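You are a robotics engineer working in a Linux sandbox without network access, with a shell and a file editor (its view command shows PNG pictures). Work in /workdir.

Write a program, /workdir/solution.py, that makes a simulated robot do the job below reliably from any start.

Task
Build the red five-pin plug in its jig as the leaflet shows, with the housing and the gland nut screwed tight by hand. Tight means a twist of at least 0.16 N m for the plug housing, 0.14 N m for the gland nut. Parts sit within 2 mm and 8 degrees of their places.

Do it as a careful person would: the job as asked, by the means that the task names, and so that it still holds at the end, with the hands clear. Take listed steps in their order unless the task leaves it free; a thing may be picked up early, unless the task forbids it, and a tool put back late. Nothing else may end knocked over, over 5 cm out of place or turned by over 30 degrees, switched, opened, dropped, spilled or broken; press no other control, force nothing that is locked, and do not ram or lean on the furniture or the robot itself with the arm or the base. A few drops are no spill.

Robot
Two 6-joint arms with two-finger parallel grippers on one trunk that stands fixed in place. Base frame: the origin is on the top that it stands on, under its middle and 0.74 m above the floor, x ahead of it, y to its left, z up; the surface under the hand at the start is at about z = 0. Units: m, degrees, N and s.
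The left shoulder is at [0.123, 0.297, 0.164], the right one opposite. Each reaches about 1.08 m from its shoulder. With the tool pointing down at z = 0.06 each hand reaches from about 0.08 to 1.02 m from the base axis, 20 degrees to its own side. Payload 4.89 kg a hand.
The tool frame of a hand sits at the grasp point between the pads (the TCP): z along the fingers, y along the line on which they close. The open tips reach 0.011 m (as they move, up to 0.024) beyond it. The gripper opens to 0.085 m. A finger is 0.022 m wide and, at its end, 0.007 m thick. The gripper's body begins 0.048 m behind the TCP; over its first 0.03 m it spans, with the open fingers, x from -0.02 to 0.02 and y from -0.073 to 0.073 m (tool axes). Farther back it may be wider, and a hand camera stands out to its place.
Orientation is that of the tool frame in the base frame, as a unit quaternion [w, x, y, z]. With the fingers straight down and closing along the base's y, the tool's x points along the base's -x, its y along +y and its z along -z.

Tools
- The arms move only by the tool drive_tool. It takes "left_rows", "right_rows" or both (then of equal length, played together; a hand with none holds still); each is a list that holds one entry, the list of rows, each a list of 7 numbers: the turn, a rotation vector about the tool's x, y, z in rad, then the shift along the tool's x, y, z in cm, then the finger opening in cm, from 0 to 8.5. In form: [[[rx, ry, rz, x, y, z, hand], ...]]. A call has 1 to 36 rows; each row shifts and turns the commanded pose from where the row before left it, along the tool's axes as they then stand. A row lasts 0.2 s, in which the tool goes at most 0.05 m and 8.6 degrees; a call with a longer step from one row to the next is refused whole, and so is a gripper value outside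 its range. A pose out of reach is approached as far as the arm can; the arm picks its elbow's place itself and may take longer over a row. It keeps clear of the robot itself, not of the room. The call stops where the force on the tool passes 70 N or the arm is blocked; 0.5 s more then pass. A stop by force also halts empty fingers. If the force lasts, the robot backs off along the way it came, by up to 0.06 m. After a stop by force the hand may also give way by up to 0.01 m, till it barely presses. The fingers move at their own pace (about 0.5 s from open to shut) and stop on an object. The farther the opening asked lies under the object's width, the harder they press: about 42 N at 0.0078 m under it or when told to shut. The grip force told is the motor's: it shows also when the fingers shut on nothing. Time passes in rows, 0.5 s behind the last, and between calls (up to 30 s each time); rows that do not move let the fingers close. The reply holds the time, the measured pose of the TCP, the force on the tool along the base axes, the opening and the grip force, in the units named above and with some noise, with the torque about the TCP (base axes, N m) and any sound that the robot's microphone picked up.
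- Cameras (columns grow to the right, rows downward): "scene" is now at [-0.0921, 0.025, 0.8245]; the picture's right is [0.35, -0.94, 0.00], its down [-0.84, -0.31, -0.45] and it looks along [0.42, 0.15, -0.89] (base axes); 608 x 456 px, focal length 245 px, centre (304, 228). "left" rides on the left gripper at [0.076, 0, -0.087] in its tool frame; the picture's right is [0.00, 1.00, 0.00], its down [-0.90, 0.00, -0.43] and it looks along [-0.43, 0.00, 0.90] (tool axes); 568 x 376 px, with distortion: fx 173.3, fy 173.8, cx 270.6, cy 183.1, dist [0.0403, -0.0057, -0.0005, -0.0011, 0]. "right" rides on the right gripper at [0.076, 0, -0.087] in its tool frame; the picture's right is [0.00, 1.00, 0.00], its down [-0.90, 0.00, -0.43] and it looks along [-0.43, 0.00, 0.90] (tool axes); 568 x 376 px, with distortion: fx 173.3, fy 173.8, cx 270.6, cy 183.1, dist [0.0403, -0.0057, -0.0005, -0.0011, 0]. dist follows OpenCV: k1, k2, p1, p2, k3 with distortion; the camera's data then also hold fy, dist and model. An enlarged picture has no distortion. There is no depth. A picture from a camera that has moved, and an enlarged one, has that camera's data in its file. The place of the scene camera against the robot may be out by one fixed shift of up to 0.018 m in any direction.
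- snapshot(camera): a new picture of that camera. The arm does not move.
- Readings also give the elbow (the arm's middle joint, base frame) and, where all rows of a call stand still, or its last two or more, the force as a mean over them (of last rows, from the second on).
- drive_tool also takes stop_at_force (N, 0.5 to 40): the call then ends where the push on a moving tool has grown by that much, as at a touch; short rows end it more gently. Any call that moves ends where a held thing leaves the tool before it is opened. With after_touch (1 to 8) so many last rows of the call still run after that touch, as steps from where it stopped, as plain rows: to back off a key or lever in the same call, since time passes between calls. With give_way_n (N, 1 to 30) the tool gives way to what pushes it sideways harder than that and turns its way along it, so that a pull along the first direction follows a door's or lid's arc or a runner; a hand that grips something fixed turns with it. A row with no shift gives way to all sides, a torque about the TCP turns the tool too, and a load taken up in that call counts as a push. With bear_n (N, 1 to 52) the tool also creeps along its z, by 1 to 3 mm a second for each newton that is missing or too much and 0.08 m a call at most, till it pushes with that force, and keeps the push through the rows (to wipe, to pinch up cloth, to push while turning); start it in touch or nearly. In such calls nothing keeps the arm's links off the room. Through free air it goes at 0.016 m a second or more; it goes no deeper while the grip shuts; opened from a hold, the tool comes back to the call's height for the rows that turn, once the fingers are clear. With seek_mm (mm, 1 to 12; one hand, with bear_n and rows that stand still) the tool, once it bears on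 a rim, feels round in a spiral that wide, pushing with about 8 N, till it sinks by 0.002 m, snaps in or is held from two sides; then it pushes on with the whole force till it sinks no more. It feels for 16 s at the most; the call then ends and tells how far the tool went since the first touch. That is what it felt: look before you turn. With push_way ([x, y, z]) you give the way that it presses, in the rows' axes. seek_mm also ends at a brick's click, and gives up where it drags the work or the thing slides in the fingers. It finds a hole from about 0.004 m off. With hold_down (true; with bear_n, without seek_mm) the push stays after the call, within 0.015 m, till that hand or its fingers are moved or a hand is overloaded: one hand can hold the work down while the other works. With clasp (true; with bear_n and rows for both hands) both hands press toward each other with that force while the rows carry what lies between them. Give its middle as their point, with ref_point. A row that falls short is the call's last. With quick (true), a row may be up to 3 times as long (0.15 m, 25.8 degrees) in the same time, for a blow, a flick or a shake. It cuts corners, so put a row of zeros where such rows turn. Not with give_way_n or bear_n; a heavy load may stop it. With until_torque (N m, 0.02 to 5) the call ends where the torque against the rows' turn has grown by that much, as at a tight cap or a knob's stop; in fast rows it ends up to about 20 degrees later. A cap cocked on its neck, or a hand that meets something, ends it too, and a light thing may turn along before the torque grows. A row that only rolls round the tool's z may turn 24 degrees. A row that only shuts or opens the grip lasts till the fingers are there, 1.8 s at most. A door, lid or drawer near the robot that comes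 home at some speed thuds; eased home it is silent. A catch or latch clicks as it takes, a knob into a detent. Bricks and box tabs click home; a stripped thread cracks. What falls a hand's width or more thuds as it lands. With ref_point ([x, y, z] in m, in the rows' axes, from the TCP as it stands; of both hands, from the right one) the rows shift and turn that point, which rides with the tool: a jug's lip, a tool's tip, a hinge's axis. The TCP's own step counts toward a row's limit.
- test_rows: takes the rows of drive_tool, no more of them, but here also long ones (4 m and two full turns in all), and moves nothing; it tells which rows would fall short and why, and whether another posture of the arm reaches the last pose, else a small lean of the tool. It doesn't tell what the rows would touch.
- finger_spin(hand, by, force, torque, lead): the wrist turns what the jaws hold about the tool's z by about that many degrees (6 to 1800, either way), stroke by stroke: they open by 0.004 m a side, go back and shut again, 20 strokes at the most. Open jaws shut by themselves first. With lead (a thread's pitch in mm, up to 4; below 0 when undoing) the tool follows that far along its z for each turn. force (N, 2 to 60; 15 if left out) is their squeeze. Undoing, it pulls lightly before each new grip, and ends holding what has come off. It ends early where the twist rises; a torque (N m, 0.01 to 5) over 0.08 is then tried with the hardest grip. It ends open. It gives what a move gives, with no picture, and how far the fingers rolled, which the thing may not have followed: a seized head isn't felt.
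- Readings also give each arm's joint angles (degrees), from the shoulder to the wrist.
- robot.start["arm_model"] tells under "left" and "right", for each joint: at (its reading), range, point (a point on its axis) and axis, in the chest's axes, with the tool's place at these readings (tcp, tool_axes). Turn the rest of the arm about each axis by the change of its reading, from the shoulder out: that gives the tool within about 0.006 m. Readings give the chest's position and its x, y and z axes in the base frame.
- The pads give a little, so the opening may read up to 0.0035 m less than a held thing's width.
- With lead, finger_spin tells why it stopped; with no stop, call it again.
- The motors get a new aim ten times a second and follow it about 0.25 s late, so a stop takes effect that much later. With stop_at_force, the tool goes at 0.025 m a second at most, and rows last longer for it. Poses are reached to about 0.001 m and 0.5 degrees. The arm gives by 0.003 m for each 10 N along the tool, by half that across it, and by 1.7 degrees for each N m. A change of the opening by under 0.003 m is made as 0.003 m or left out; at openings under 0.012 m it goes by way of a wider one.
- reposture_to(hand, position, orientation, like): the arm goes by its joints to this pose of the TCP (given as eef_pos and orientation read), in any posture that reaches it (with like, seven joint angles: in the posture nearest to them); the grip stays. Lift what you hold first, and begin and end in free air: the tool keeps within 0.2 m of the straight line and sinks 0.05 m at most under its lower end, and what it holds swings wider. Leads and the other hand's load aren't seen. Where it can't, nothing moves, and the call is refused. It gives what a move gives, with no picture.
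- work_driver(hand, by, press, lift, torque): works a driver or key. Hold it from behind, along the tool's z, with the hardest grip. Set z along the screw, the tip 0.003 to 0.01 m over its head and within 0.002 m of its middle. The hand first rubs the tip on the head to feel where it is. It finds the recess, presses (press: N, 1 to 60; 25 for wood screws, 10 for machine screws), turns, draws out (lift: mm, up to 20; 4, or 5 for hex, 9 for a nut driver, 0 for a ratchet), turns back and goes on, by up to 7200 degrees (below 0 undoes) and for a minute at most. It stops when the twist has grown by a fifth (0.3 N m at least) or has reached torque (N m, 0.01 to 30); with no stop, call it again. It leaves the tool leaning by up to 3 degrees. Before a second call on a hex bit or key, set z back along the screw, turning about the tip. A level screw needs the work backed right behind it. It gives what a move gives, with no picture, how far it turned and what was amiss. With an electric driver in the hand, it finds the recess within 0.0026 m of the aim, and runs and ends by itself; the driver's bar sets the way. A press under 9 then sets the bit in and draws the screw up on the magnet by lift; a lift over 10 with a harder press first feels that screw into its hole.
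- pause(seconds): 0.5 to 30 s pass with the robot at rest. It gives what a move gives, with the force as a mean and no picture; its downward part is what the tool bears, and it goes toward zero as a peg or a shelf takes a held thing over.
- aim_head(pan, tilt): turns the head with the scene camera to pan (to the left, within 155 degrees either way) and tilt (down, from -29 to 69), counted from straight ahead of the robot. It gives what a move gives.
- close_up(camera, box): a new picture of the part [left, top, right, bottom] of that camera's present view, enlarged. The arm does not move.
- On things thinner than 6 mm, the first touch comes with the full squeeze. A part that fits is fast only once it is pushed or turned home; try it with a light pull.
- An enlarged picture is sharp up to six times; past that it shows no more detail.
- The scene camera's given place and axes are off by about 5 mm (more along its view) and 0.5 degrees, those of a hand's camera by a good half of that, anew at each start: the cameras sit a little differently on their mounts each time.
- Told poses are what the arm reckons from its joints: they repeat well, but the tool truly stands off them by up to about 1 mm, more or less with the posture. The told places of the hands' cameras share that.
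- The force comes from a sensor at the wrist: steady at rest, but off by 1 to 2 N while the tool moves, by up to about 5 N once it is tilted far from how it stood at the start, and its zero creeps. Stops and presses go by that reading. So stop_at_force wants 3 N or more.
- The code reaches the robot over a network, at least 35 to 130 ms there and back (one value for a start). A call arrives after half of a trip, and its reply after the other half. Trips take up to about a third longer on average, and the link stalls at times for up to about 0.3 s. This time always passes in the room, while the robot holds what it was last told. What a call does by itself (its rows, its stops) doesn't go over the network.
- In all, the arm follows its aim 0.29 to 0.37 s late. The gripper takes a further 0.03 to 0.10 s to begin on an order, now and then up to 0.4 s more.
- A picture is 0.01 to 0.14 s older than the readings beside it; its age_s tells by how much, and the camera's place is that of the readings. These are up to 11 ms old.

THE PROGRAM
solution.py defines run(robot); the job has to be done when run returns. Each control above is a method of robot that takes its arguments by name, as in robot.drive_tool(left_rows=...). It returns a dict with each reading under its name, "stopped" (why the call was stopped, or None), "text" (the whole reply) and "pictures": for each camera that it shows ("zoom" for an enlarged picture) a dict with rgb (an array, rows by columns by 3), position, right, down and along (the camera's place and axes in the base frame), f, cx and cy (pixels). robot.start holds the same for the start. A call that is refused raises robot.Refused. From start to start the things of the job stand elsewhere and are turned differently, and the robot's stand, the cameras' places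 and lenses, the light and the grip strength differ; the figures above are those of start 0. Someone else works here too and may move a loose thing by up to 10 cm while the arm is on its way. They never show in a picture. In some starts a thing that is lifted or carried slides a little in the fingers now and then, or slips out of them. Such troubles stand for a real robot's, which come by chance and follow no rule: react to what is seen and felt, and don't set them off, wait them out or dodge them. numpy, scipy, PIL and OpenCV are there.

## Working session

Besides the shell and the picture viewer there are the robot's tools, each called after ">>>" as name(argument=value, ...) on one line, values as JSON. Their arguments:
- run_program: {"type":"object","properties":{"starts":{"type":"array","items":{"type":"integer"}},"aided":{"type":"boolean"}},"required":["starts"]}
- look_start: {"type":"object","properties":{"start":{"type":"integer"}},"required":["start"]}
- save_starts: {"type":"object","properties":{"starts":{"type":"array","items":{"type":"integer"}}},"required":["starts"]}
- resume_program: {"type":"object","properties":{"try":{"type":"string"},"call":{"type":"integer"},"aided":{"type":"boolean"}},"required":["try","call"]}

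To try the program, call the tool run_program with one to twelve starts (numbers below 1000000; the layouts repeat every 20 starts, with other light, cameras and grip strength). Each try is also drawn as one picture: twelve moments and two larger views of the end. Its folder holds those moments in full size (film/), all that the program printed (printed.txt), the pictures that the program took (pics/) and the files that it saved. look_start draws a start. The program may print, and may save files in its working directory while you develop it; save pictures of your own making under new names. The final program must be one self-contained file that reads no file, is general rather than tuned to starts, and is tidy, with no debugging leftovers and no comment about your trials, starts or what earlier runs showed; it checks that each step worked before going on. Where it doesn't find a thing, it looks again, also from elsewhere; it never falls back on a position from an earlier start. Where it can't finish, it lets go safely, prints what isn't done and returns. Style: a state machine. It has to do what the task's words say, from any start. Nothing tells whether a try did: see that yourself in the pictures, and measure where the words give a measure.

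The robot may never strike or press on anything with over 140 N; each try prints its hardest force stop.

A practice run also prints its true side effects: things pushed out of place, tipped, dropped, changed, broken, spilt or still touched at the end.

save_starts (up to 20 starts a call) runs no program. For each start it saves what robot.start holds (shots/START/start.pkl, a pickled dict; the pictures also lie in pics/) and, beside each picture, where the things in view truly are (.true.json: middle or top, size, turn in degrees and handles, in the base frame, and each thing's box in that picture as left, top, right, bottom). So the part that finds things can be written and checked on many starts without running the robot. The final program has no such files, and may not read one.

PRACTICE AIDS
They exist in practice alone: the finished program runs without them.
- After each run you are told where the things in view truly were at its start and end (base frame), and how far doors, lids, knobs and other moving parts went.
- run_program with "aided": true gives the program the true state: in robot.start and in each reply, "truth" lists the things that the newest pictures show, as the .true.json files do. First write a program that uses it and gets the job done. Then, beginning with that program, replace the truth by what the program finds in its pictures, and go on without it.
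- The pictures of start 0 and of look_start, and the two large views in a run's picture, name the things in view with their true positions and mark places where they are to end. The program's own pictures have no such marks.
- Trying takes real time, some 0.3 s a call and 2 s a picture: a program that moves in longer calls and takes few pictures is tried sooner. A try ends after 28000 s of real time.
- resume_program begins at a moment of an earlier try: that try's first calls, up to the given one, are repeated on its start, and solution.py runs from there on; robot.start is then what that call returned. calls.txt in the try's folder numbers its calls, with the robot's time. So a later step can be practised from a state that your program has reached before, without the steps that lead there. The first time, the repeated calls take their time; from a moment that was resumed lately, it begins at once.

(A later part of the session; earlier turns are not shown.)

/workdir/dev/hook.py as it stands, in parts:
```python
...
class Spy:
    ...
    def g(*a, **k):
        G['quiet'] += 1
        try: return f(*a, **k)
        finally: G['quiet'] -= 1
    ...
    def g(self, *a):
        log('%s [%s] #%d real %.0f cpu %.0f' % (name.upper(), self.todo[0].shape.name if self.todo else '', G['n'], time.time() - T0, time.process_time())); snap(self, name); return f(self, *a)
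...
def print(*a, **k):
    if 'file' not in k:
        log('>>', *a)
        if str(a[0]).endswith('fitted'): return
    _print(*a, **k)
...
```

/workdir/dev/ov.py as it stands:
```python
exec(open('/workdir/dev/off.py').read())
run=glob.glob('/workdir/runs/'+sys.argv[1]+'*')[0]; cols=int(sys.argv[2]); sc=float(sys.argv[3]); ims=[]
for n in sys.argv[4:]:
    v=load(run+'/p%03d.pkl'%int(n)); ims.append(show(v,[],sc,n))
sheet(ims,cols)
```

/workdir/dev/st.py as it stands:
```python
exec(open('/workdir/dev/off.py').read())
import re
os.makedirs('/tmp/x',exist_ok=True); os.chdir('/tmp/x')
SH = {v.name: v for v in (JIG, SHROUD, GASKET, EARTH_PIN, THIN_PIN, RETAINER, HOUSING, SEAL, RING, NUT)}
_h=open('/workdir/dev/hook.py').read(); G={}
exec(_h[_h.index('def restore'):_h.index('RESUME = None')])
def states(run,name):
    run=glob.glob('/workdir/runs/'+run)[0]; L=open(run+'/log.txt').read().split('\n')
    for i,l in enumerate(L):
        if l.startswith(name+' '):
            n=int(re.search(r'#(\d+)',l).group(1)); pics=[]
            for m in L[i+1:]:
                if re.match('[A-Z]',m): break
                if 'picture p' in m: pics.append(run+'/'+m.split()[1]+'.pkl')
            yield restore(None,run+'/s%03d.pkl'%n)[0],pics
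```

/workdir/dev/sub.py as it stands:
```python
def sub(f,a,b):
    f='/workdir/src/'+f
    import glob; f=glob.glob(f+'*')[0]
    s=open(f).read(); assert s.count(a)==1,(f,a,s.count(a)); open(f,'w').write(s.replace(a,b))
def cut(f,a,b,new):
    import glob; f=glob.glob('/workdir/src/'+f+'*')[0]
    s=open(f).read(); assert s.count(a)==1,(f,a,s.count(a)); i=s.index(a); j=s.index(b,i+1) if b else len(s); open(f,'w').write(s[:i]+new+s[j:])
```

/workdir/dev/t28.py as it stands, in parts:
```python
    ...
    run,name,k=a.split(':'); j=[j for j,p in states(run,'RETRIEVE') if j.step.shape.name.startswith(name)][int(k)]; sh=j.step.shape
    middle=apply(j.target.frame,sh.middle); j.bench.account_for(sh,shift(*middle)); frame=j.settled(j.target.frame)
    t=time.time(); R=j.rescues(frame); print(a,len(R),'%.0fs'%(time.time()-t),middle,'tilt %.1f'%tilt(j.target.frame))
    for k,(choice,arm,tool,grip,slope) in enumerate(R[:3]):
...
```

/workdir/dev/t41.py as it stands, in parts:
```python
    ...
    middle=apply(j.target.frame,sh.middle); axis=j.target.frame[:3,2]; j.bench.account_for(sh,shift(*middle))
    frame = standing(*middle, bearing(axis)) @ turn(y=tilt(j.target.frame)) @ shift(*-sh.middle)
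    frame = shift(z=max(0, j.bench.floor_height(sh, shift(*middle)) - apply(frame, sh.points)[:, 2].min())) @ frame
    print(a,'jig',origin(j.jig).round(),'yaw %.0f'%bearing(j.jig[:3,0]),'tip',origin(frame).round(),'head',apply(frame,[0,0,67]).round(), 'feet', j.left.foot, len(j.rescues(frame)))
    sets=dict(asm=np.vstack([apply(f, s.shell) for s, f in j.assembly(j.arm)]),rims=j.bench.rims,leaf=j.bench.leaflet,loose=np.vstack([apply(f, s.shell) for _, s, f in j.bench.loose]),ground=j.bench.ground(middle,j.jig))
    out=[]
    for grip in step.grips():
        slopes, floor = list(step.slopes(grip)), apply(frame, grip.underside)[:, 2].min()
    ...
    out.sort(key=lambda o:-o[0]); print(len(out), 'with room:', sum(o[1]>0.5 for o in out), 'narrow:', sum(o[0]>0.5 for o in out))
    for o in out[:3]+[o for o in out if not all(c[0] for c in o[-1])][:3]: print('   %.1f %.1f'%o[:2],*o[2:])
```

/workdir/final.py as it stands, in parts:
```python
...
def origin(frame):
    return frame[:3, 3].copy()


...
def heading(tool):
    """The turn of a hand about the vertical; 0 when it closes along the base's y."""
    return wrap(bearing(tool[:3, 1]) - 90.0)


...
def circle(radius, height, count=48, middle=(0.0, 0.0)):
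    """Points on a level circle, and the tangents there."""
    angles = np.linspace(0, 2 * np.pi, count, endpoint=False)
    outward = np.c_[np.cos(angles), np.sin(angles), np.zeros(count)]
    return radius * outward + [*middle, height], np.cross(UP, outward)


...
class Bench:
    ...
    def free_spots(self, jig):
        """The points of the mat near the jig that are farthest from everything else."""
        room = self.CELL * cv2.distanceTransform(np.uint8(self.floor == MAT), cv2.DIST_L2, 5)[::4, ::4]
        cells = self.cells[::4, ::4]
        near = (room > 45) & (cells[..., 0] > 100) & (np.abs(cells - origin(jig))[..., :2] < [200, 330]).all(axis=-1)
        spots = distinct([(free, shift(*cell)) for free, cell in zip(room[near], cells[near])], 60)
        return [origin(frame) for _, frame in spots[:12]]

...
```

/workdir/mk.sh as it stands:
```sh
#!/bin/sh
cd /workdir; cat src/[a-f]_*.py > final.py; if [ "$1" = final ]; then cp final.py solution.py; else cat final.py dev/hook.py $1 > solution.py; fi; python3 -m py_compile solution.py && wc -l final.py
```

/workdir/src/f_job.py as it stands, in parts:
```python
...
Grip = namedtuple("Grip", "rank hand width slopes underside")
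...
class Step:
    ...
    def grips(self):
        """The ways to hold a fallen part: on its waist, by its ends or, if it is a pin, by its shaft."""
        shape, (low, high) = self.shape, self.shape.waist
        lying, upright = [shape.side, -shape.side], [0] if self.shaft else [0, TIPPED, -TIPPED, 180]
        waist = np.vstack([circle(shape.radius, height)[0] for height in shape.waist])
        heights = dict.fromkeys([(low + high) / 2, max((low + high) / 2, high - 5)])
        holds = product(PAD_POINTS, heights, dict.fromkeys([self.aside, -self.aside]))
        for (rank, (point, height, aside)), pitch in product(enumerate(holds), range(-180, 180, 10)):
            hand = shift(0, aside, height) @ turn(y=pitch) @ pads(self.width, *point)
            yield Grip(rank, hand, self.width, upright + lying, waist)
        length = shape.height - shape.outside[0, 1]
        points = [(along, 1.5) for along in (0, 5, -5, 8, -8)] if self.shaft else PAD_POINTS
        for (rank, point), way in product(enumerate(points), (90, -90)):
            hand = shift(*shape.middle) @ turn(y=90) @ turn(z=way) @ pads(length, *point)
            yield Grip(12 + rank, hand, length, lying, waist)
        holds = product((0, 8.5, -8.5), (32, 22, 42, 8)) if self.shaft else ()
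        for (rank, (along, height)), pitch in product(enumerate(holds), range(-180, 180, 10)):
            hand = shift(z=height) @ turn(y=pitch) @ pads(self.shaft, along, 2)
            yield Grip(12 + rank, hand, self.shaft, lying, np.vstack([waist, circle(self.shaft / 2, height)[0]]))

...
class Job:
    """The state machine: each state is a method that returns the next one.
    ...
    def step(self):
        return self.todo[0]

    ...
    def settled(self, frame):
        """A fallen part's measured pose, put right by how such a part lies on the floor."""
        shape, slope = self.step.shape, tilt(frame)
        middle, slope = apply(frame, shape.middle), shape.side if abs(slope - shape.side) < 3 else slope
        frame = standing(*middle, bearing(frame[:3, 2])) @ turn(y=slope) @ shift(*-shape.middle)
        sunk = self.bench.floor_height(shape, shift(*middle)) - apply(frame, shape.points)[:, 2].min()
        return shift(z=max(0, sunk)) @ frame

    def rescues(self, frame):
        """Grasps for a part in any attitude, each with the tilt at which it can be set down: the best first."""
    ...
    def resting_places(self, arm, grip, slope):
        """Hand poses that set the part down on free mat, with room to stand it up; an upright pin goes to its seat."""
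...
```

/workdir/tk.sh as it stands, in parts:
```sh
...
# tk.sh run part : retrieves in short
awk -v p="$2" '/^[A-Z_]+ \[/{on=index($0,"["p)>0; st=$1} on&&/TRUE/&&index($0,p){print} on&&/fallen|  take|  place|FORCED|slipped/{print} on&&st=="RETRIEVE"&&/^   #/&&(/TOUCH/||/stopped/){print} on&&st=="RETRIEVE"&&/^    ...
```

```bash
cd /workdir && python3 - <<'EOF'
s=open('dev/t41.py').read()
a=s.index("    frame = standing"); b=s.index("    print(a,'jig'")
s=s[:a]+"    frame=j.settled(j.target.frame)\n"+s[b:]
s=s.replace("    for grip in step.grips():","    for grip in [g for g in step.grips() if g.width>60]:")
s=s.replace("for o in out[:3]+[o for o in out if not all(c[0] for c in o[-1])][:3]","for o in out[:10]")
open('dev/t42.py','w').write(s)
EOF
(python3 dev/t42.py 051_start164:thin:-1 > /tmp/o1.txt 2>&1 &  python3 dev/t42.py 051_start176:thin:-1 > /tmp/o2.txt 2>&1; wait); cat /tmp/o1.txt /tmp/o2.txt | sed 's/np.float64//g; s/np.//g'
cat > dev/t43.py <<'EOF'
exec(open('/workdir/dev/st.py').read())
def hd(t): return '%s h%.0f p%.0f r%.0f' % (origin(t).round().astype(int), heading(t), np.degrees(np.arcsin(t[2, 0])), np.degrees(np.arcsin(t[2, 1])))
run,name,k=sys.argv[1].split(':'); j=[j for j,p in states(run,'RETRIEVE') if j.step.shape.name.startswith(name)][int(k)]; sh=j.step.shape
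frame=j.settled(j.target.frame); print([p.round() for p in j.bench.free_spots(j.jig)])
R=j.rescues(frame)
for k,(choice,arm,tool,grip,slope) in enumerate(R[::4]):
    P=j.resting_places(arm,grip,slope); print('  ',choice,hd(tool),slope,[hd(p) for p in P[:2]])
EOF
python3 dev/t43.py 051_start175:earth:-1
```

```text
051_start164:thin:-1 jig [250. 100.  12.] yaw -180 tip [208. 172.   3.] head [274. 184.   5.] feet [ 60. 420.] 0
10 with room: 0 narrow: 0
   0.0 0.0 [240 178  20] h-80 p-0 r2 67.0 12 {'rims': (0.0), 'ground': (1.1)} [(False_, (0.0)), (False_, (0.0))]
   0.0 0.0 [240 178  20] h100 p0 r-2 67.0 12 {'rims': (0.0), 'ground': (1.1)} [(False_, (0.0)), (False_, (0.0))]
   0.0 0.0 [240 183  20] h-80 p-0 r2 67.0 13 {'rims': (0.0), 'ground': (0.0)} [(False_, (0.0)), (False_, (0.0))]
   0.0 0.0 [241 173  20] h100 p0 r-2 67.0 13 {'asm': (2.4), 'rims': (0.0), 'ground': (3.3)} [(False_, (0.0)), (False_, (0.0))]
   0.0 0.0 [241 173  20] h-80 p-0 r2 67.0 14 {'asm': (2.4), 'rims': (0.0), 'ground': (3.3)} [(False_, (0.0)), (False_, (0.0))]
   0.0 0.0 [240 183  20] h100 p0 r-2 67.0 14 {'rims': (0.0), 'ground': (0.0)} [(False_, (0.0)), (False_, (0.0))]
   0.0 0.0 [239 186  20] h-80 p-0 r2 67.0 15 {'rims': (0.0), 'ground': (0.0)} [(False_, (0.0)), (False_, (0.0))]
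   0.0 0.0 [242 170  20] h100 p0 r-2 67.0 15 {'asm': (0.5), 'rims': (0.0), 'ground': (3.3)} [(False_, (0.0)), (False_, (0.0))]
   0.0 0.0 [242 170  20] h-80 p-0 r2 67.0 16 {'asm': (0.5), 'rims': (0.0), 'ground': (3.3)} [(False_, (0.0)), (False_, (0.0))]
   0.0 0.0 [239 186  20] h100 p0 r-2 67.0 16 {'rims': (0.0), 'ground': (0.0)} [(False_, (0.0)), (False_, (0.0))]
051_start176:thin:-1 jig [300.  -0.  12.] yaw 180 tip [265. -59.   3.] head [331. -71.   5.] feet [ 60. 420.] 0
10 with room: 0 narrow: 0
   0.0 0.0 [297 -65  20] h-100 p-0 r2 67.0 12 {'asm': (0.0), 'rims': (1.2), 'ground': (1.6)} [(False_, (0.0)), (False_, (0.0))]
   0.0 0.0 [297 -65  20] h80 p0 r-2 67.0 12 {'asm': (0.0), 'rims': (1.2), 'ground': (1.6)} [(False_, (0.0)), (False_, (0.0))]
   0.0 0.0 [298 -60  20] h-100 p-0 r2 67.0 13 {'asm': (0.0)} [(False_, (0.0)), (False_, (0.0))]
   0.0 0.0 [296 -70  20] h80 p0 r-2 67.0 13 {'asm': (0.0), 'rims': (0.0), 'ground': (1.4)} [(False_, (0.0)), (False_, (0.0))]
   0.0 0.0 [296 -70  20] h-100 p-0 r2 67.0 14 {'asm': (0.0), 'rims': (0.0), 'ground': (1.4)} [(False_, (0.0)), (False_, (0.0))]
   0.0 0.0 [298 -60  20] h80 p0 r-2 67.0 14 {'asm': (0.0)} [(False_, (0.0)), (False_, (0.0))]
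   0.0 0.0 [299 -57  20] h-100 p-0 r2 67.0 15 {'asm': (0.0)} [(False_, (0.0)), (False_, (0.0))]
   0.0 0.0 [296 -73  20] h80 p0 r-2 67.0 15 {'asm': (1.7), 'rims': (0.0), 'ground': (1.4)} [(False_, (0.0)), (False_, (0.0))]
   0.0 0.0 [296 -73  20] h-100 p-0 r2 67.0 16 {'asm': (1.7), 'rims': (0.0), 'ground': (1.4)} [(False_, (0.0)), (False_, (0.0))]
   0.0 0.0 [299 -57  20] h80 p0 r-2 67.0 16 {'asm': (0.0)} [(False_, (0.0)), (False_, (0.0))]
[array([ 400., -270.,    0.]), array([ 390., -360.,    0.]), array([300.,  30.,   0.]), array([ 380., -210.,    0.]), array([310.,  90.,   0.]), array([ 300., -110.,    0.]), array([320., 160.,   0.]), array([110.,  30.,   0.]), array([310., -30.,   0.]), array([330., 280.,   0.])]
   ('right', np.float64(67.0), 1, 0, 9) [170 -89  32] h51 p-0 r2 -88 []
   ('right', np.float64(67.0), 1, 0, 9) [165 -96  32] h51 p-0 r2 -88 []
   ('left', np.float64(67.0), 1, 0, 9) [170 -89  32] h51 p-0 r2 -88 []
   ('right', np.float64(67.0), -3, 0, 9) [173 -86  32] h-129 p0 r-2 -88 ['[ 395 -269   21] h0 p0 r-2', '[ 386 -357   21] h-30 p0 r-2']
   ('right', np.float64(67.0), -3, 0, 9) [166 -93  32] h-129 p0 r-2 -88 ['[115  28  21] h-30 p0 r-2', '[ 405 -269   21] h0 p0 r-2']
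   ('left', np.float64(67.0), 1, 0, 8) [172 -87  34] h51 p-15 r2 -88 []
   ('right', np.float64(67.0), -3, 1, 8) [169 -90  34] h-129 p30 r-2 -88 ['[ 392 -269   21] h0 p0 r-2', '[ 383 -356   21] h-30 p0 r-2']
   ('left', np.float64(67.0), -3, 0, 9) [173 -86  32] h-129 p0 r-2 -88 []
   ('left', np.float64(67.0), -3, 0, 8) [172 -87  34] h-129 p15 r-2 -88 []
   ('left', np.float64(67.0), -3, 0, 10) [167 -92  34] h-129 p-15 r-2 -88 []
```

```bash
cd /workdir && cat > dev/ends.py <<'EOF'
DROP = [0, 0, 1, 1, 1, 0, 0, 0, 0, 0, 0, 0]; TUMBLE = 1; NEAR = 0
_ns2 = Job.next_step
def _stop2(self, p):
    n = _ns2(self, p); return n if len(self.fitted) < 5 else None
Job.next_step = _stop2
_resc = Job.rescues
def _resc2(self, frame):
    r = _resc(self, frame)
    if self.tries.get('retrieve it', 0) <= 1: r = sorted(r, key=lambda o: o[3].width < 60)
    return r
Job.rescues = _resc2
EOF
./mk.sh "dev/force.py dev/ends.py"
```

```text
1714 final.py
```

>>> run_program(starts=[163,168,175,161])

```text
start 163: the program ran to its end; ended at 605 s after 274 calls; force stops 0; side effects: none; picture: runs/052_start163/film.png
truly, at the start (base frame, m): plug shroud middle [0.315, 0.295, 0.031], turned -77.0 degrees; pin retainer middle [0.316, -0.045, 0.01], turned -88.0 degrees; gasket middle [0.235, 0.276, 0.007], turned -77.0 degrees; cable seal middle [0.319, -0.11, 0.013], turned -88.0 degrees; clamp ring middle [0.321, -0.162, 0.01], turned -88.0 degrees; plug housing middle [0.295, 0.377, 0.036], turned -77.0 degrees; gland nut middle [0.214, 0.361, 0.017], turned -77.0 degrees; five-pin plug leaflet middle [0.512, 0.086, 0.133], turned -91.0 degrees; housing tray middle [0.266, 0.327, 0.007], turned -77.0 degrees; gland tray middle [0.318, -0.1, 0.007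], turned -88.0 degrees
truly, at the end (base frame, m): plug shroud middle [0.198, 0.1, 0.039], turned -90.0 degrees; pin retainer middle [0.316, -0.045, 0.01], turned -88.0 degrees; gasket middle [0.2, 0.1, 0.052], turned -84.0 degrees; cable seal middle [0.319, -0.11, 0.013], turned -88.0 degrees; clamp ring middle [0.321, -0.162, 0.01], turned -88.0 degrees; thick earth pin middle [0.186, 0.1, 0.05], turned -45.0 degrees; thin pin middle [0.099, -0.037, 0.038], turned -68.0 degrees; thin pin middle [0.211, 0.108, 0.05], turned 2.0 degrees; thin pin middle [0.211, 0.092, 0.05], turned -49.0 degrees; thin pin middle [0.145, -0.148, 0.038], turned -68.0 degrees; plug housing middle [0.295, 0.377, 0.036], turned -77.0 degrees; gland nut middle [0.214, 0.361, 0.017], turned -77.0 degrees; pin holder middle [0.122, -0.093, 0.014], turned -68.0 degrees; housing tray middle [0.266, 0.327, 0.007], turned -77.0 degrees; gland tray middle [0.318, -0.1, 0.007], turned -88.0 degrees; five-pin plug leaflet middle [0.512, 0.086, 0.133], turned -91.0 degrees
earth pin: slipped out of the fingers
thin pin: slipped out of the fingers
thin pin: slipped out of the fingers
real 996 s, pictures 50

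start 168: the program ran to its end; ended at 564 s after 242 calls; force stops 0; side effects: none; picture: runs/052_start168/film.png
truly, at the start (base frame, m): plug shroud middle [0.331, 0.216, 0.031], turned -62.0 degrees; pin retainer middle [0.283, -0.194, 0.01], turned -74.0 degrees; gasket middle [0.257, 0.178, 0.007], turned -62.0 degrees; cable seal middle [0.301, -0.256, 0.013], turned -74.0 degrees; clamp ring middle [0.315, -0.306, 0.01], turned -74.0 degrees; plug housing middle [0.29, 0.291, 0.036], turned -62.0 degrees; gland nut middle [0.216, 0.255, 0.017], turned -62.0 degrees; five-pin plug leaflet middle [0.602, 0.079, 0.133], turned -92.0 degrees; housing tray middle [0.274, 0.235, 0.007], turned -62.0 degrees; tower leaflet middle [0.614, -0.78, 0.133], turned -90.0 degrees
truly, at the end (base frame, m): plug shroud middle [0.298, 0.0, 0.039], turned -90.0 degrees; pin retainer middle [0.283, -0.194, 0.01], turned -74.0 degrees; gasket middle [0.3, 0.0, 0.052], turned -64.0 degrees; cable seal middle [0.301, -0.256, 0.013], turned -74.0 degrees; clamp ring middle [0.315, -0.306, 0.01], turned -74.0 degrees; thick earth pin middle [0.286, 0.0, 0.05], turned 45.0 degrees; thin pin middle [0.31, -0.008, 0.05], turned -60.0 degrees; thin pin middle [0.311, 0.008, 0.05], turned -107.0 degrees; plug housing middle [0.29, 0.291, 0.036], turned -62.0 degrees; gland nut middle [0.216, 0.255, 0.017], turned -62.0 degrees; pin holder middle [0.153, -0.051, 0.014], turned -93.0 degrees; housing tray middle [0.274, 0.235, 0.007], turned -62.0 degrees; gland tray middle [0.298, -0.247, 0.007], turned -74.0 degrees; five-pin plug leaflet middle [0.602, 0.079, 0.133], turned -92.0 degrees; electric cross screwdriver middle [0.339, 0.77, 0.159],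 turned -90.0 degrees
earth pin: slipped out of the fingers
thin pin: slipped out of the fingers
thin pin: slipped out of the fingers
real 898 s, pictures 53

start 175: the program ran to its end; ended at 887 s after 334 calls; force stops 0; side effects: none; picture: runs/052_start175/film.png
truly, at the start (base frame, m): plug shroud middle [0.203, 0.131, 0.031], turned -99.0 degrees; pin retainer middle [0.269, -0.214, 0.01], turned -95.0 degrees; gasket middle [0.122, 0.146, 0.007], turned -99.0 degrees; cable seal middle [0.263, -0.278, 0.013], turned -95.0 degrees; clamp ring middle [0.259, -0.33, 0.01], turned -95.0 degrees; plug housing middle [0.216, 0.215, 0.036], turned -99.0 degrees; gland nut middle [0.136, 0.232, 0.017], turned -99.0 degrees; five-pin plug leaflet middle [0.463, 0.055, 0.133], turned -94.0 degrees; scorched tier middle [0.28, -0.59, 0.021], turned -90.0 degrees; gland tray middle [0.264, -0.268, 0.007], turned -95.0 degrees; tower lid middle [0.175, -0.59, 0.007], turned -90.0 degrees; socket tier middle [0.28, -0.69, 0.021], turned -90.0 degrees; pin holder middle [0.133, -0.233, 0.014], turned -76.0 degrees; charger tier middle [0.175, -0.69, 0.015], turned -90.0 degrees
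truly, at the end (base frame, m): plug shroud middle [0.198, -0.05, 0.039], turned -90.0 degrees; pin retainer middle [0.269, -0.214, 0.01], turned -95.0 degrees; gasket middle [0.2, -0.049, 0.052], turned -98.0 degrees; cable seal middle [0.263, -0.278, 0.013], turned -95.0 degrees; clamp ring middle [0.259, -0.33, 0.01], turned -95.0 degrees; thick earth pin middle [0.187, -0.05, 0.05], turned 173.0 degrees; thin pin middle [0.173, -0.11, 0.012], turned -93.0 degrees; thin pin middle [0.126, -0.204, 0.038], turned -76.0 degrees; thin pin middle [0.14, -0.263, 0.038], turned -76.0 degrees; thin pin middle [0.147, -0.292, 0.038], turned -76.0 degrees; plug housing middle [0.216, 0.215, 0.036], turned -99.0 degrees; gland nut middle [0.136, 0.232, 0.017], turned -99.0 degrees; five-pin plug leaflet middle [0.463, 0.055, 0.133], turned -94.0 degrees; pin holder middle [0.133, -0.233, 0.014], turned -76.0 degrees; housing tray middle [0.17, 0.18, 0.007], turned -99.0 degrees; gland tray middle [0.264, -0.268, 0.007], turned -95.0 degrees
earth pin: slipped out of the fingers
thin pin: slipped out of the fingers
Stopped: too many tries to retrieve it. Not done: thin pin, thin pin, thin pin, thin pin, retainer, housing, cable seal, clamp ring, gland nut.
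real 1489 s, pictures 70

start 161: the program ran to its end; ended at 735 s after 301 calls; force stops 0; side effects: none; picture: runs/052_start161/film.png
truly, at the start (base frame, m): plug shroud middle [0.397, 0.157, 0.031], turned -103.0 degrees; pin retainer middle [0.449, -0.138, 0.01], turned -100.0 degrees; gasket middle [0.317, 0.177, 0.007], turned -103.0 degrees; cable seal middle [0.438, -0.202, 0.013], turned -100.0 degrees; clamp ring middle [0.429, -0.253, 0.01], turned -100.0 degrees; plug housing middle [0.416, 0.24, 0.036], turned -103.0 degrees; gland nut middle [0.337, 0.261, 0.017], turned -103.0 degrees; five-pin plug leaflet middle [0.622, -0.002, 0.133], turned -90.0 degrees; scorched tier middle [0.38, -0.54, 0.021], turned -90.0 degrees; gland tray middle [0.44, -0.192, 0.007], turned -100.0 degrees; socket tier middle [0.38, -0.64, 0.021], turned -90.0 degrees; tower lid middle [0.275, -0.54, 0.007], turned -90.0 degrees; housing tray middle [0.367, 0.208, 0.007], turned -103.0 degrees; charger tier middle [0.275, -0.64, 0.015], turned -90.0 degrees; pin holder middle [0.203, -0.205, 0.014], turned -122.0 degrees
truly, at the end (base frame, m): plug shroud middle [0.298, 0.0, 0.039], turned -90.0 degrees; pin retainer middle [0.449, -0.138, 0.01], turned -100.0 degrees; gasket middle [0.301, 0.0, 0.052], turned -103.0 degrees; cable seal middle [0.438, -0.202, 0.013], turned -100.0 degrees; clamp ring middle [0.429, -0.253, 0.01], turned -100.0 degrees; thick earth pin middle [0.287, 0.0, 0.05], turned 105.0 degrees; thin pin middle [0.235, -0.154, 0.038], turned -122.0 degrees; thin pin middle [0.311, 0.008, 0.05], turned -160.0 degrees; thin pin middle [0.311, -0.008, 0.05], turned 11.0 degrees; plug housing middle [0.416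, 0.24, 0.036], turned -103.0 degrees; gland nut middle [0.337, 0.261, 0.017], turned -103.0 degrees; housing tray middle [0.367, 0.208, 0.007], turned -103.0 degrees; pin holder middle [0.203, -0.205, 0.014], turned -122.0 degrees; gland tray middle [0.44, -0.192, 0.007], turned -100.0 degrees; five-pin plug leaflet middle [0.622, -0.002, 0.133], turned -90.0 degrees; electric cross screwdriver middle [0.339, 0.77, 0.159], turned -90.0 degrees
truly, parts that move: way bar (green end pushed in: it drives in; red: o slides from -5 (shut) to 5 (open) mm: 5 at the start, 5 to 5 on the way, 5 at the end
earth pin: slipped out of the fingers
thin pin: slipped out of the fingers
thin pin: slipped out of the fingers
real 1185 s, pictures 62
```

```bash
cd /workdir; python3 dev/sum.py 052; for s in 163 168 175 161; do echo == $s; awk '/^RETRIEVE/{r=1} /^(SEARCH|CARRY|EXAMINE|SET_DOWN)/{r=0} /fallen /{f=$0} r&&/take /{print f; print; n=0} r&&/#[0-9]+ [0-9]+s/{l[++n]=$0; if (n>=3 && $0 !~ /gap 8[45]/) print substr($0,1,110)} /place /{print}' runs/052_start$s/log.txt | sed 's/^ *//; s/ Tz.*[0-9]  *$//' | grep -v "gap 7[5-9].*\]$\|gap 1[3-9].*\]$\|gap 2[0-9].*\]$" | head -40; done
```

```text
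052_start161 earth pin:sapXvsseRDsseRclirv | thin pin:sapXsseRDsseRclirv | thin pin:sssssapXsseRDsseRclirv
052_start163 gasket:sa(30)pclirv | earth pin:ssapXsseRDsseRclirv | thin pin:sapXvsseRDsseRclirv | thin pin:sapXv
052_start168 gasket:sapclirvPv | earth pin:sapXvsseRDsseRclirv | thin pin:sapXv | thin pin:sssssapXvsseRclirv
052_start175 earth pin:ssa(15)pXvsseRclirv | thin pin:sapXvsseReReReReReReReReReReRG Stopped: too many tries to retrieve it. Not done: thin pin, thin pin, thin pin, thin pi
== 163
fallen 2.34 [193.1 -49.6   5.4] tilt 87.2 toward 83
take right [193.1 -50.1  21.2] h -7 pitch -0 roll 2 shorts 0
#152 266s drive r [192.8 -49.9  20.4] gap 66.7 F [1.0, 0.6, 0.7]
place [110.3  39.5  20.8] h 30 pitch 0 roll 2 part tilt 88
fallen 2.37 [109.5  40.3   5.2] tilt 87.0 toward 121
take left [97.9 59.7 29.6] h -59 pitch -18 roll 0 shorts 4
#180 354s drive l [98.  59.9 28.4] gap 10.8 F [0.4, -0.1, -0.6]
fallen 2.02 [244.  205.8  13. ] tilt 106.6 toward -106
take left [236.9 181.5  27.9] h 74 pitch -7 roll 0 shorts 0
#224 472s drive l [237.2 181.1  26.6] gap 8.9 F [-0.2, -0.3, -0.8]
place [100.3  56.8  25.7] h -60 pitch 12 roll 0 part tilt 88
fallen 2.31 [110.1  40.3   3.8] tilt 87.6 toward 120
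take left [98.9 59.9 28.2] h -60 pitch -18 roll 0 shorts 4
#253 563s drive l [98.8 59.6 27.3] gap 8.4 F [0.5, 0.2, -0.2]
== 168
fallen 2.16 [198.9  -9.1   4.3] tilt 87.4 toward 60
take right [212.1  14.2  27.1] h 60 pitch 8 roll 0 shorts 0
#138 292s drive r [212.2  14.5  26.6] gap 10.7 F [0.0, 0.0, 0.3]
place [420.   73.1  27.1] h -90 pitch 8 roll 0 part tilt 88
fallen 2.16 [420.5 100.8   3.7] tilt 87.7 toward -90
take left [420.5  66.3  26.9] h -90 pitch 48 roll 0 shorts 0
#162 378s drive l [420.3  65.7  25.8] gap 10.7 F [0.2, -0.3, -0.3]
fallen 2.37 [255.   -3.1  30.1] tilt 27.3 toward 5
take right [256.4  -3.   73.3] h 5 pitch -3 roll 0 shorts 0
#230 546s drive r [255.7  -3.1  72.4] gap 8.8 F [0.1, 0.5, 0.4]
== 175
fallen 2.22 [ 173.9 -111.2   17.3] tilt 64.0 toward 58
take right [181.5 -98.8  50.3] h 58 pitch 4 roll 0 shorts 0
#129 282s drive r [181.7 -98.7  49.8] gap 11.2 F [-0.6, 0.1, 0.7]
== 161
fallen 2.14 [181.9 -85.6   4.7] tilt 87.5 toward 136
take right [182.3 -86.   20.8] h 46 pitch -0 roll 2 shorts 0
#126 263s drive r [182.7 -86.5  19.9] gap 66.8 F [0.5, -0.3, -0.1]
place [180.   19.4  20.8] h 0 pitch 0 roll 2 part tilt 88
fallen 2.06 [180.1  20.    4.1] tilt 86.7 toward 91
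take right [179.7  50.7  28.4] h -89 pitch -38 roll 0 shorts 1
#150 336s drive r [179.7  51.   29.5] gap 10.8 F [0.5, 1.5, 1.9]
fallen 1.78 [ 213.6 -166.2   31.5] tilt 87.1 toward 58
take right [ 213.3 -166.7   47.3] h -32 pitch -0 roll 2 shorts 0
#190 434s drive r [ 213.4 -166.6   46.4] gap 66.8 F [0.1, -0.3, -0.3]
place [150.   29.4  19.6] h 0 pitch 0 roll 2 part tilt 88
fallen 2.02 [150.6  30.2   2.2] tilt 87.5 toward 90
take right [150.5  52.8  28.2] h -90 pitch -18 roll 0 shorts 2
#216 507s drive r [150.3  52.5  26.8] gap 8.5 F [0.7, 0.3, 1.2]
fallen 1.97 [278.8 -91.9   2.9] tilt 87.3 toward 62
take right [285.6 -78.9  26.3] h 62 pitch -2 roll 0 shorts 0
#268 637s drive r [286.  -78.7  24.9] gap 8.5 F [0.0, -0.7, 0.2]
place [157.3  12.7  26.3] h 60 pitch -2 roll 0 part tilt 88
fallen 1.89 [149.9  -0.1   2.5] tilt 87.8 toward 60
take right [167.3  29.7  25.7] h 60 pitch 48 roll 0 shorts 0
#291 716s drive r [167.8  29.7  25. ] gap 8.5 F [-0.2, 2.0, 2.7]
```

```bash
cd /workdir && grep -n "fallen \|picture p" runs/052_start175/log.txt | tail -5; python3 dev/ov.py 052_start175 3 0.7 68 69 70; python3 - <<'EOF'
s=open('/workdir/dev/t41.py').read()
a=s.index("    frame = standing"); b=s.index("    print(a,'jig'")
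s=s[:a]+"    frame=j.settled(j.target.frame)\n"+s[b:]
open('/workdir/dev/t41.py','w').write(s)
EOF
python3 dev/t41.py 052_start175:thin:-1 | sed 's/np.float64//g; s/np.//g'; python3 dev/t28.py 052_start175:thin:-1
```

```text
487:      fallen 1.97 [ 173.  -110.1   11.5] tilt 72.2 toward 121
500:   picture p068 at [ 173.  -110.1   12. ]
503:   picture p069 at [ 173.  -110.1   12. ]
506:   picture p070 at [ 173.  -110.1   12. ]
507:      fallen 2.05 [ 173.2 -110.1   11.5] tilt 72.8 toward 120
052_start175:thin:-1 jig [200. -50.  12.] yaw 180 tip [ 189. -138.    2.] head [157. -82.  22.] feet [ 60. 420.] 6
153 with room: 3 narrow: 13
   1.6 0.4 [156 -93  42] h116 p-27 r-14 8.6 11 {'asm': (0.4)} [(False_, (0.4)), (False_, (0.4))]
   1.6 0.4 [156 -93  42] h-64 p27 r14 8.6 9 {'asm': (0.4)} [(False_, (0.4)), (False_, (0.4))]
   1.4 1.1 [158 -96  42] h-64 p36 r14 8.6 9 {'asm': (1.1)} [(False_, (1.1)), (False_, (1.1))]
   1.6 0.4 [156 -93  42] h116 p-27 r-14 8.6 11 {'asm': (0.4)} [(False_, (0.4)), (False_, (0.4))]
   1.6 0.4 [156 -93  42] h-64 p27 r14 8.6 9 {'asm': (0.4)} [(False_, (0.4)), (False_, (0.4))]
   1.4 1.1 [158 -96  42] h-64 p36 r14 8.6 9 {'asm': (1.1)} [(False_, (1.1)), (False_, (1.1))]
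052_start175:thin:-1 6 2s [ 173.19 -110.13   11.51] tilt 72.8
   ('right', 8.6, -2, 1, 8) [158 -96  42] h-64 p36 r14 -88 room 1.1 ['[97 17 28] h60 p22 r0', '[ 377 -383   28] h60 p22 r0']
   ('right', 8.6, -2, 1, 8) [160 -99  40] h-64 p46 r14 -88 room 0.8 ['[99 20 28] h60 p32 r0', '[ 379 -380   28] h60 p32 r0']
   ('left', 8.6, -2, 1, 8) [158 -96  42] h-64 p36 r14 -88 room 1.1 []
```

View /workdir/v.png

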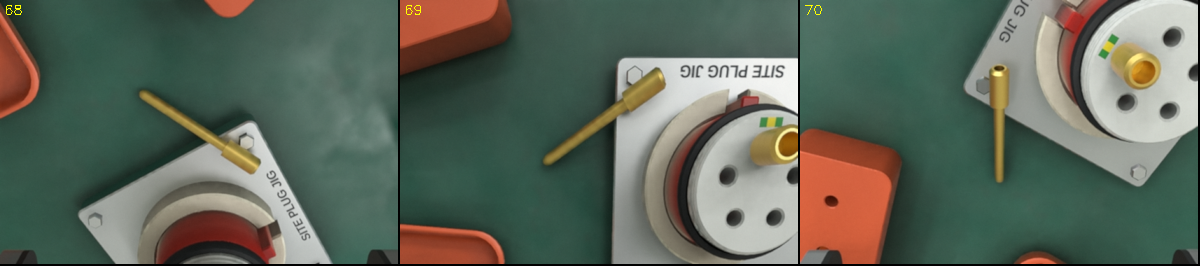

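```bash
cd /workdir && python3 - <<'EOF'
exec(open('/workdir/dev/sub.py').read())
sub('f','''            yield Grip(12 + rank, hand, self.shaft, lying, np.vstack([waist, circle(self.shaft / 2, height)[0]]))''',
'''            beside_fingers = circle(self.shaft / 2, max(height - 14, 0))[0]
            yield Grip(12 + rank, hand, self.shaft, lying, np.vstack([waist, beside_fingers]))''')
EOF
./mk.sh; python3 dev/t28.py 052_start175:thin:-1 052_start163:thin:0
```

```text
1715 final.py
052_start175:thin:-1 123 3s [ 173.19 -110.13   11.51] tilt 72.8
   ('right', 5, -1, 0, 9) [ 187 -134   26] h-60 p7 r0 -88 room 10.3 ['[121  59  25] h60 p-8 r0', '[ 411 -251   25] h60 p-8 r0']
   ('right', 5, -1, 0, 9) [ 185 -130   28] h-60 p17 r0 -88 room 5.6 ['[119  55  26] h60 p2 r0', '[ 409 -255   26] h60 p2 r0']
   ('right', 5, 3, 0, 0) [ 187 -134   26] h120 p-7 r0 88 room 10.3 []
052_start163:thin:0 656 5s [243.98 205.82  13.01] tilt 106.6
   ('left', 8.6, 2, 0, 9) [237 181  28] h74 p-7 r0 -88 room 7.0 ['[100  57  26] h-60 p12 r0', '[200 -49  26] h90 p12 r0']
   ('left', 8.6, 2, 0, 9) [236 178  27] h74 p-7 r0 -88 room 6.4 ['[99 60 26] h-60 p12 r0', '[200 -53  26] h90 p12 r0']
   ('left', 8.6, 2, 0, 9) [235 173  27] h74 p-7 r0 -88 room 7.5 ['[86 54 28] h-30 p12 r0', '[200 -58  28] h90 p12 r0']
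```

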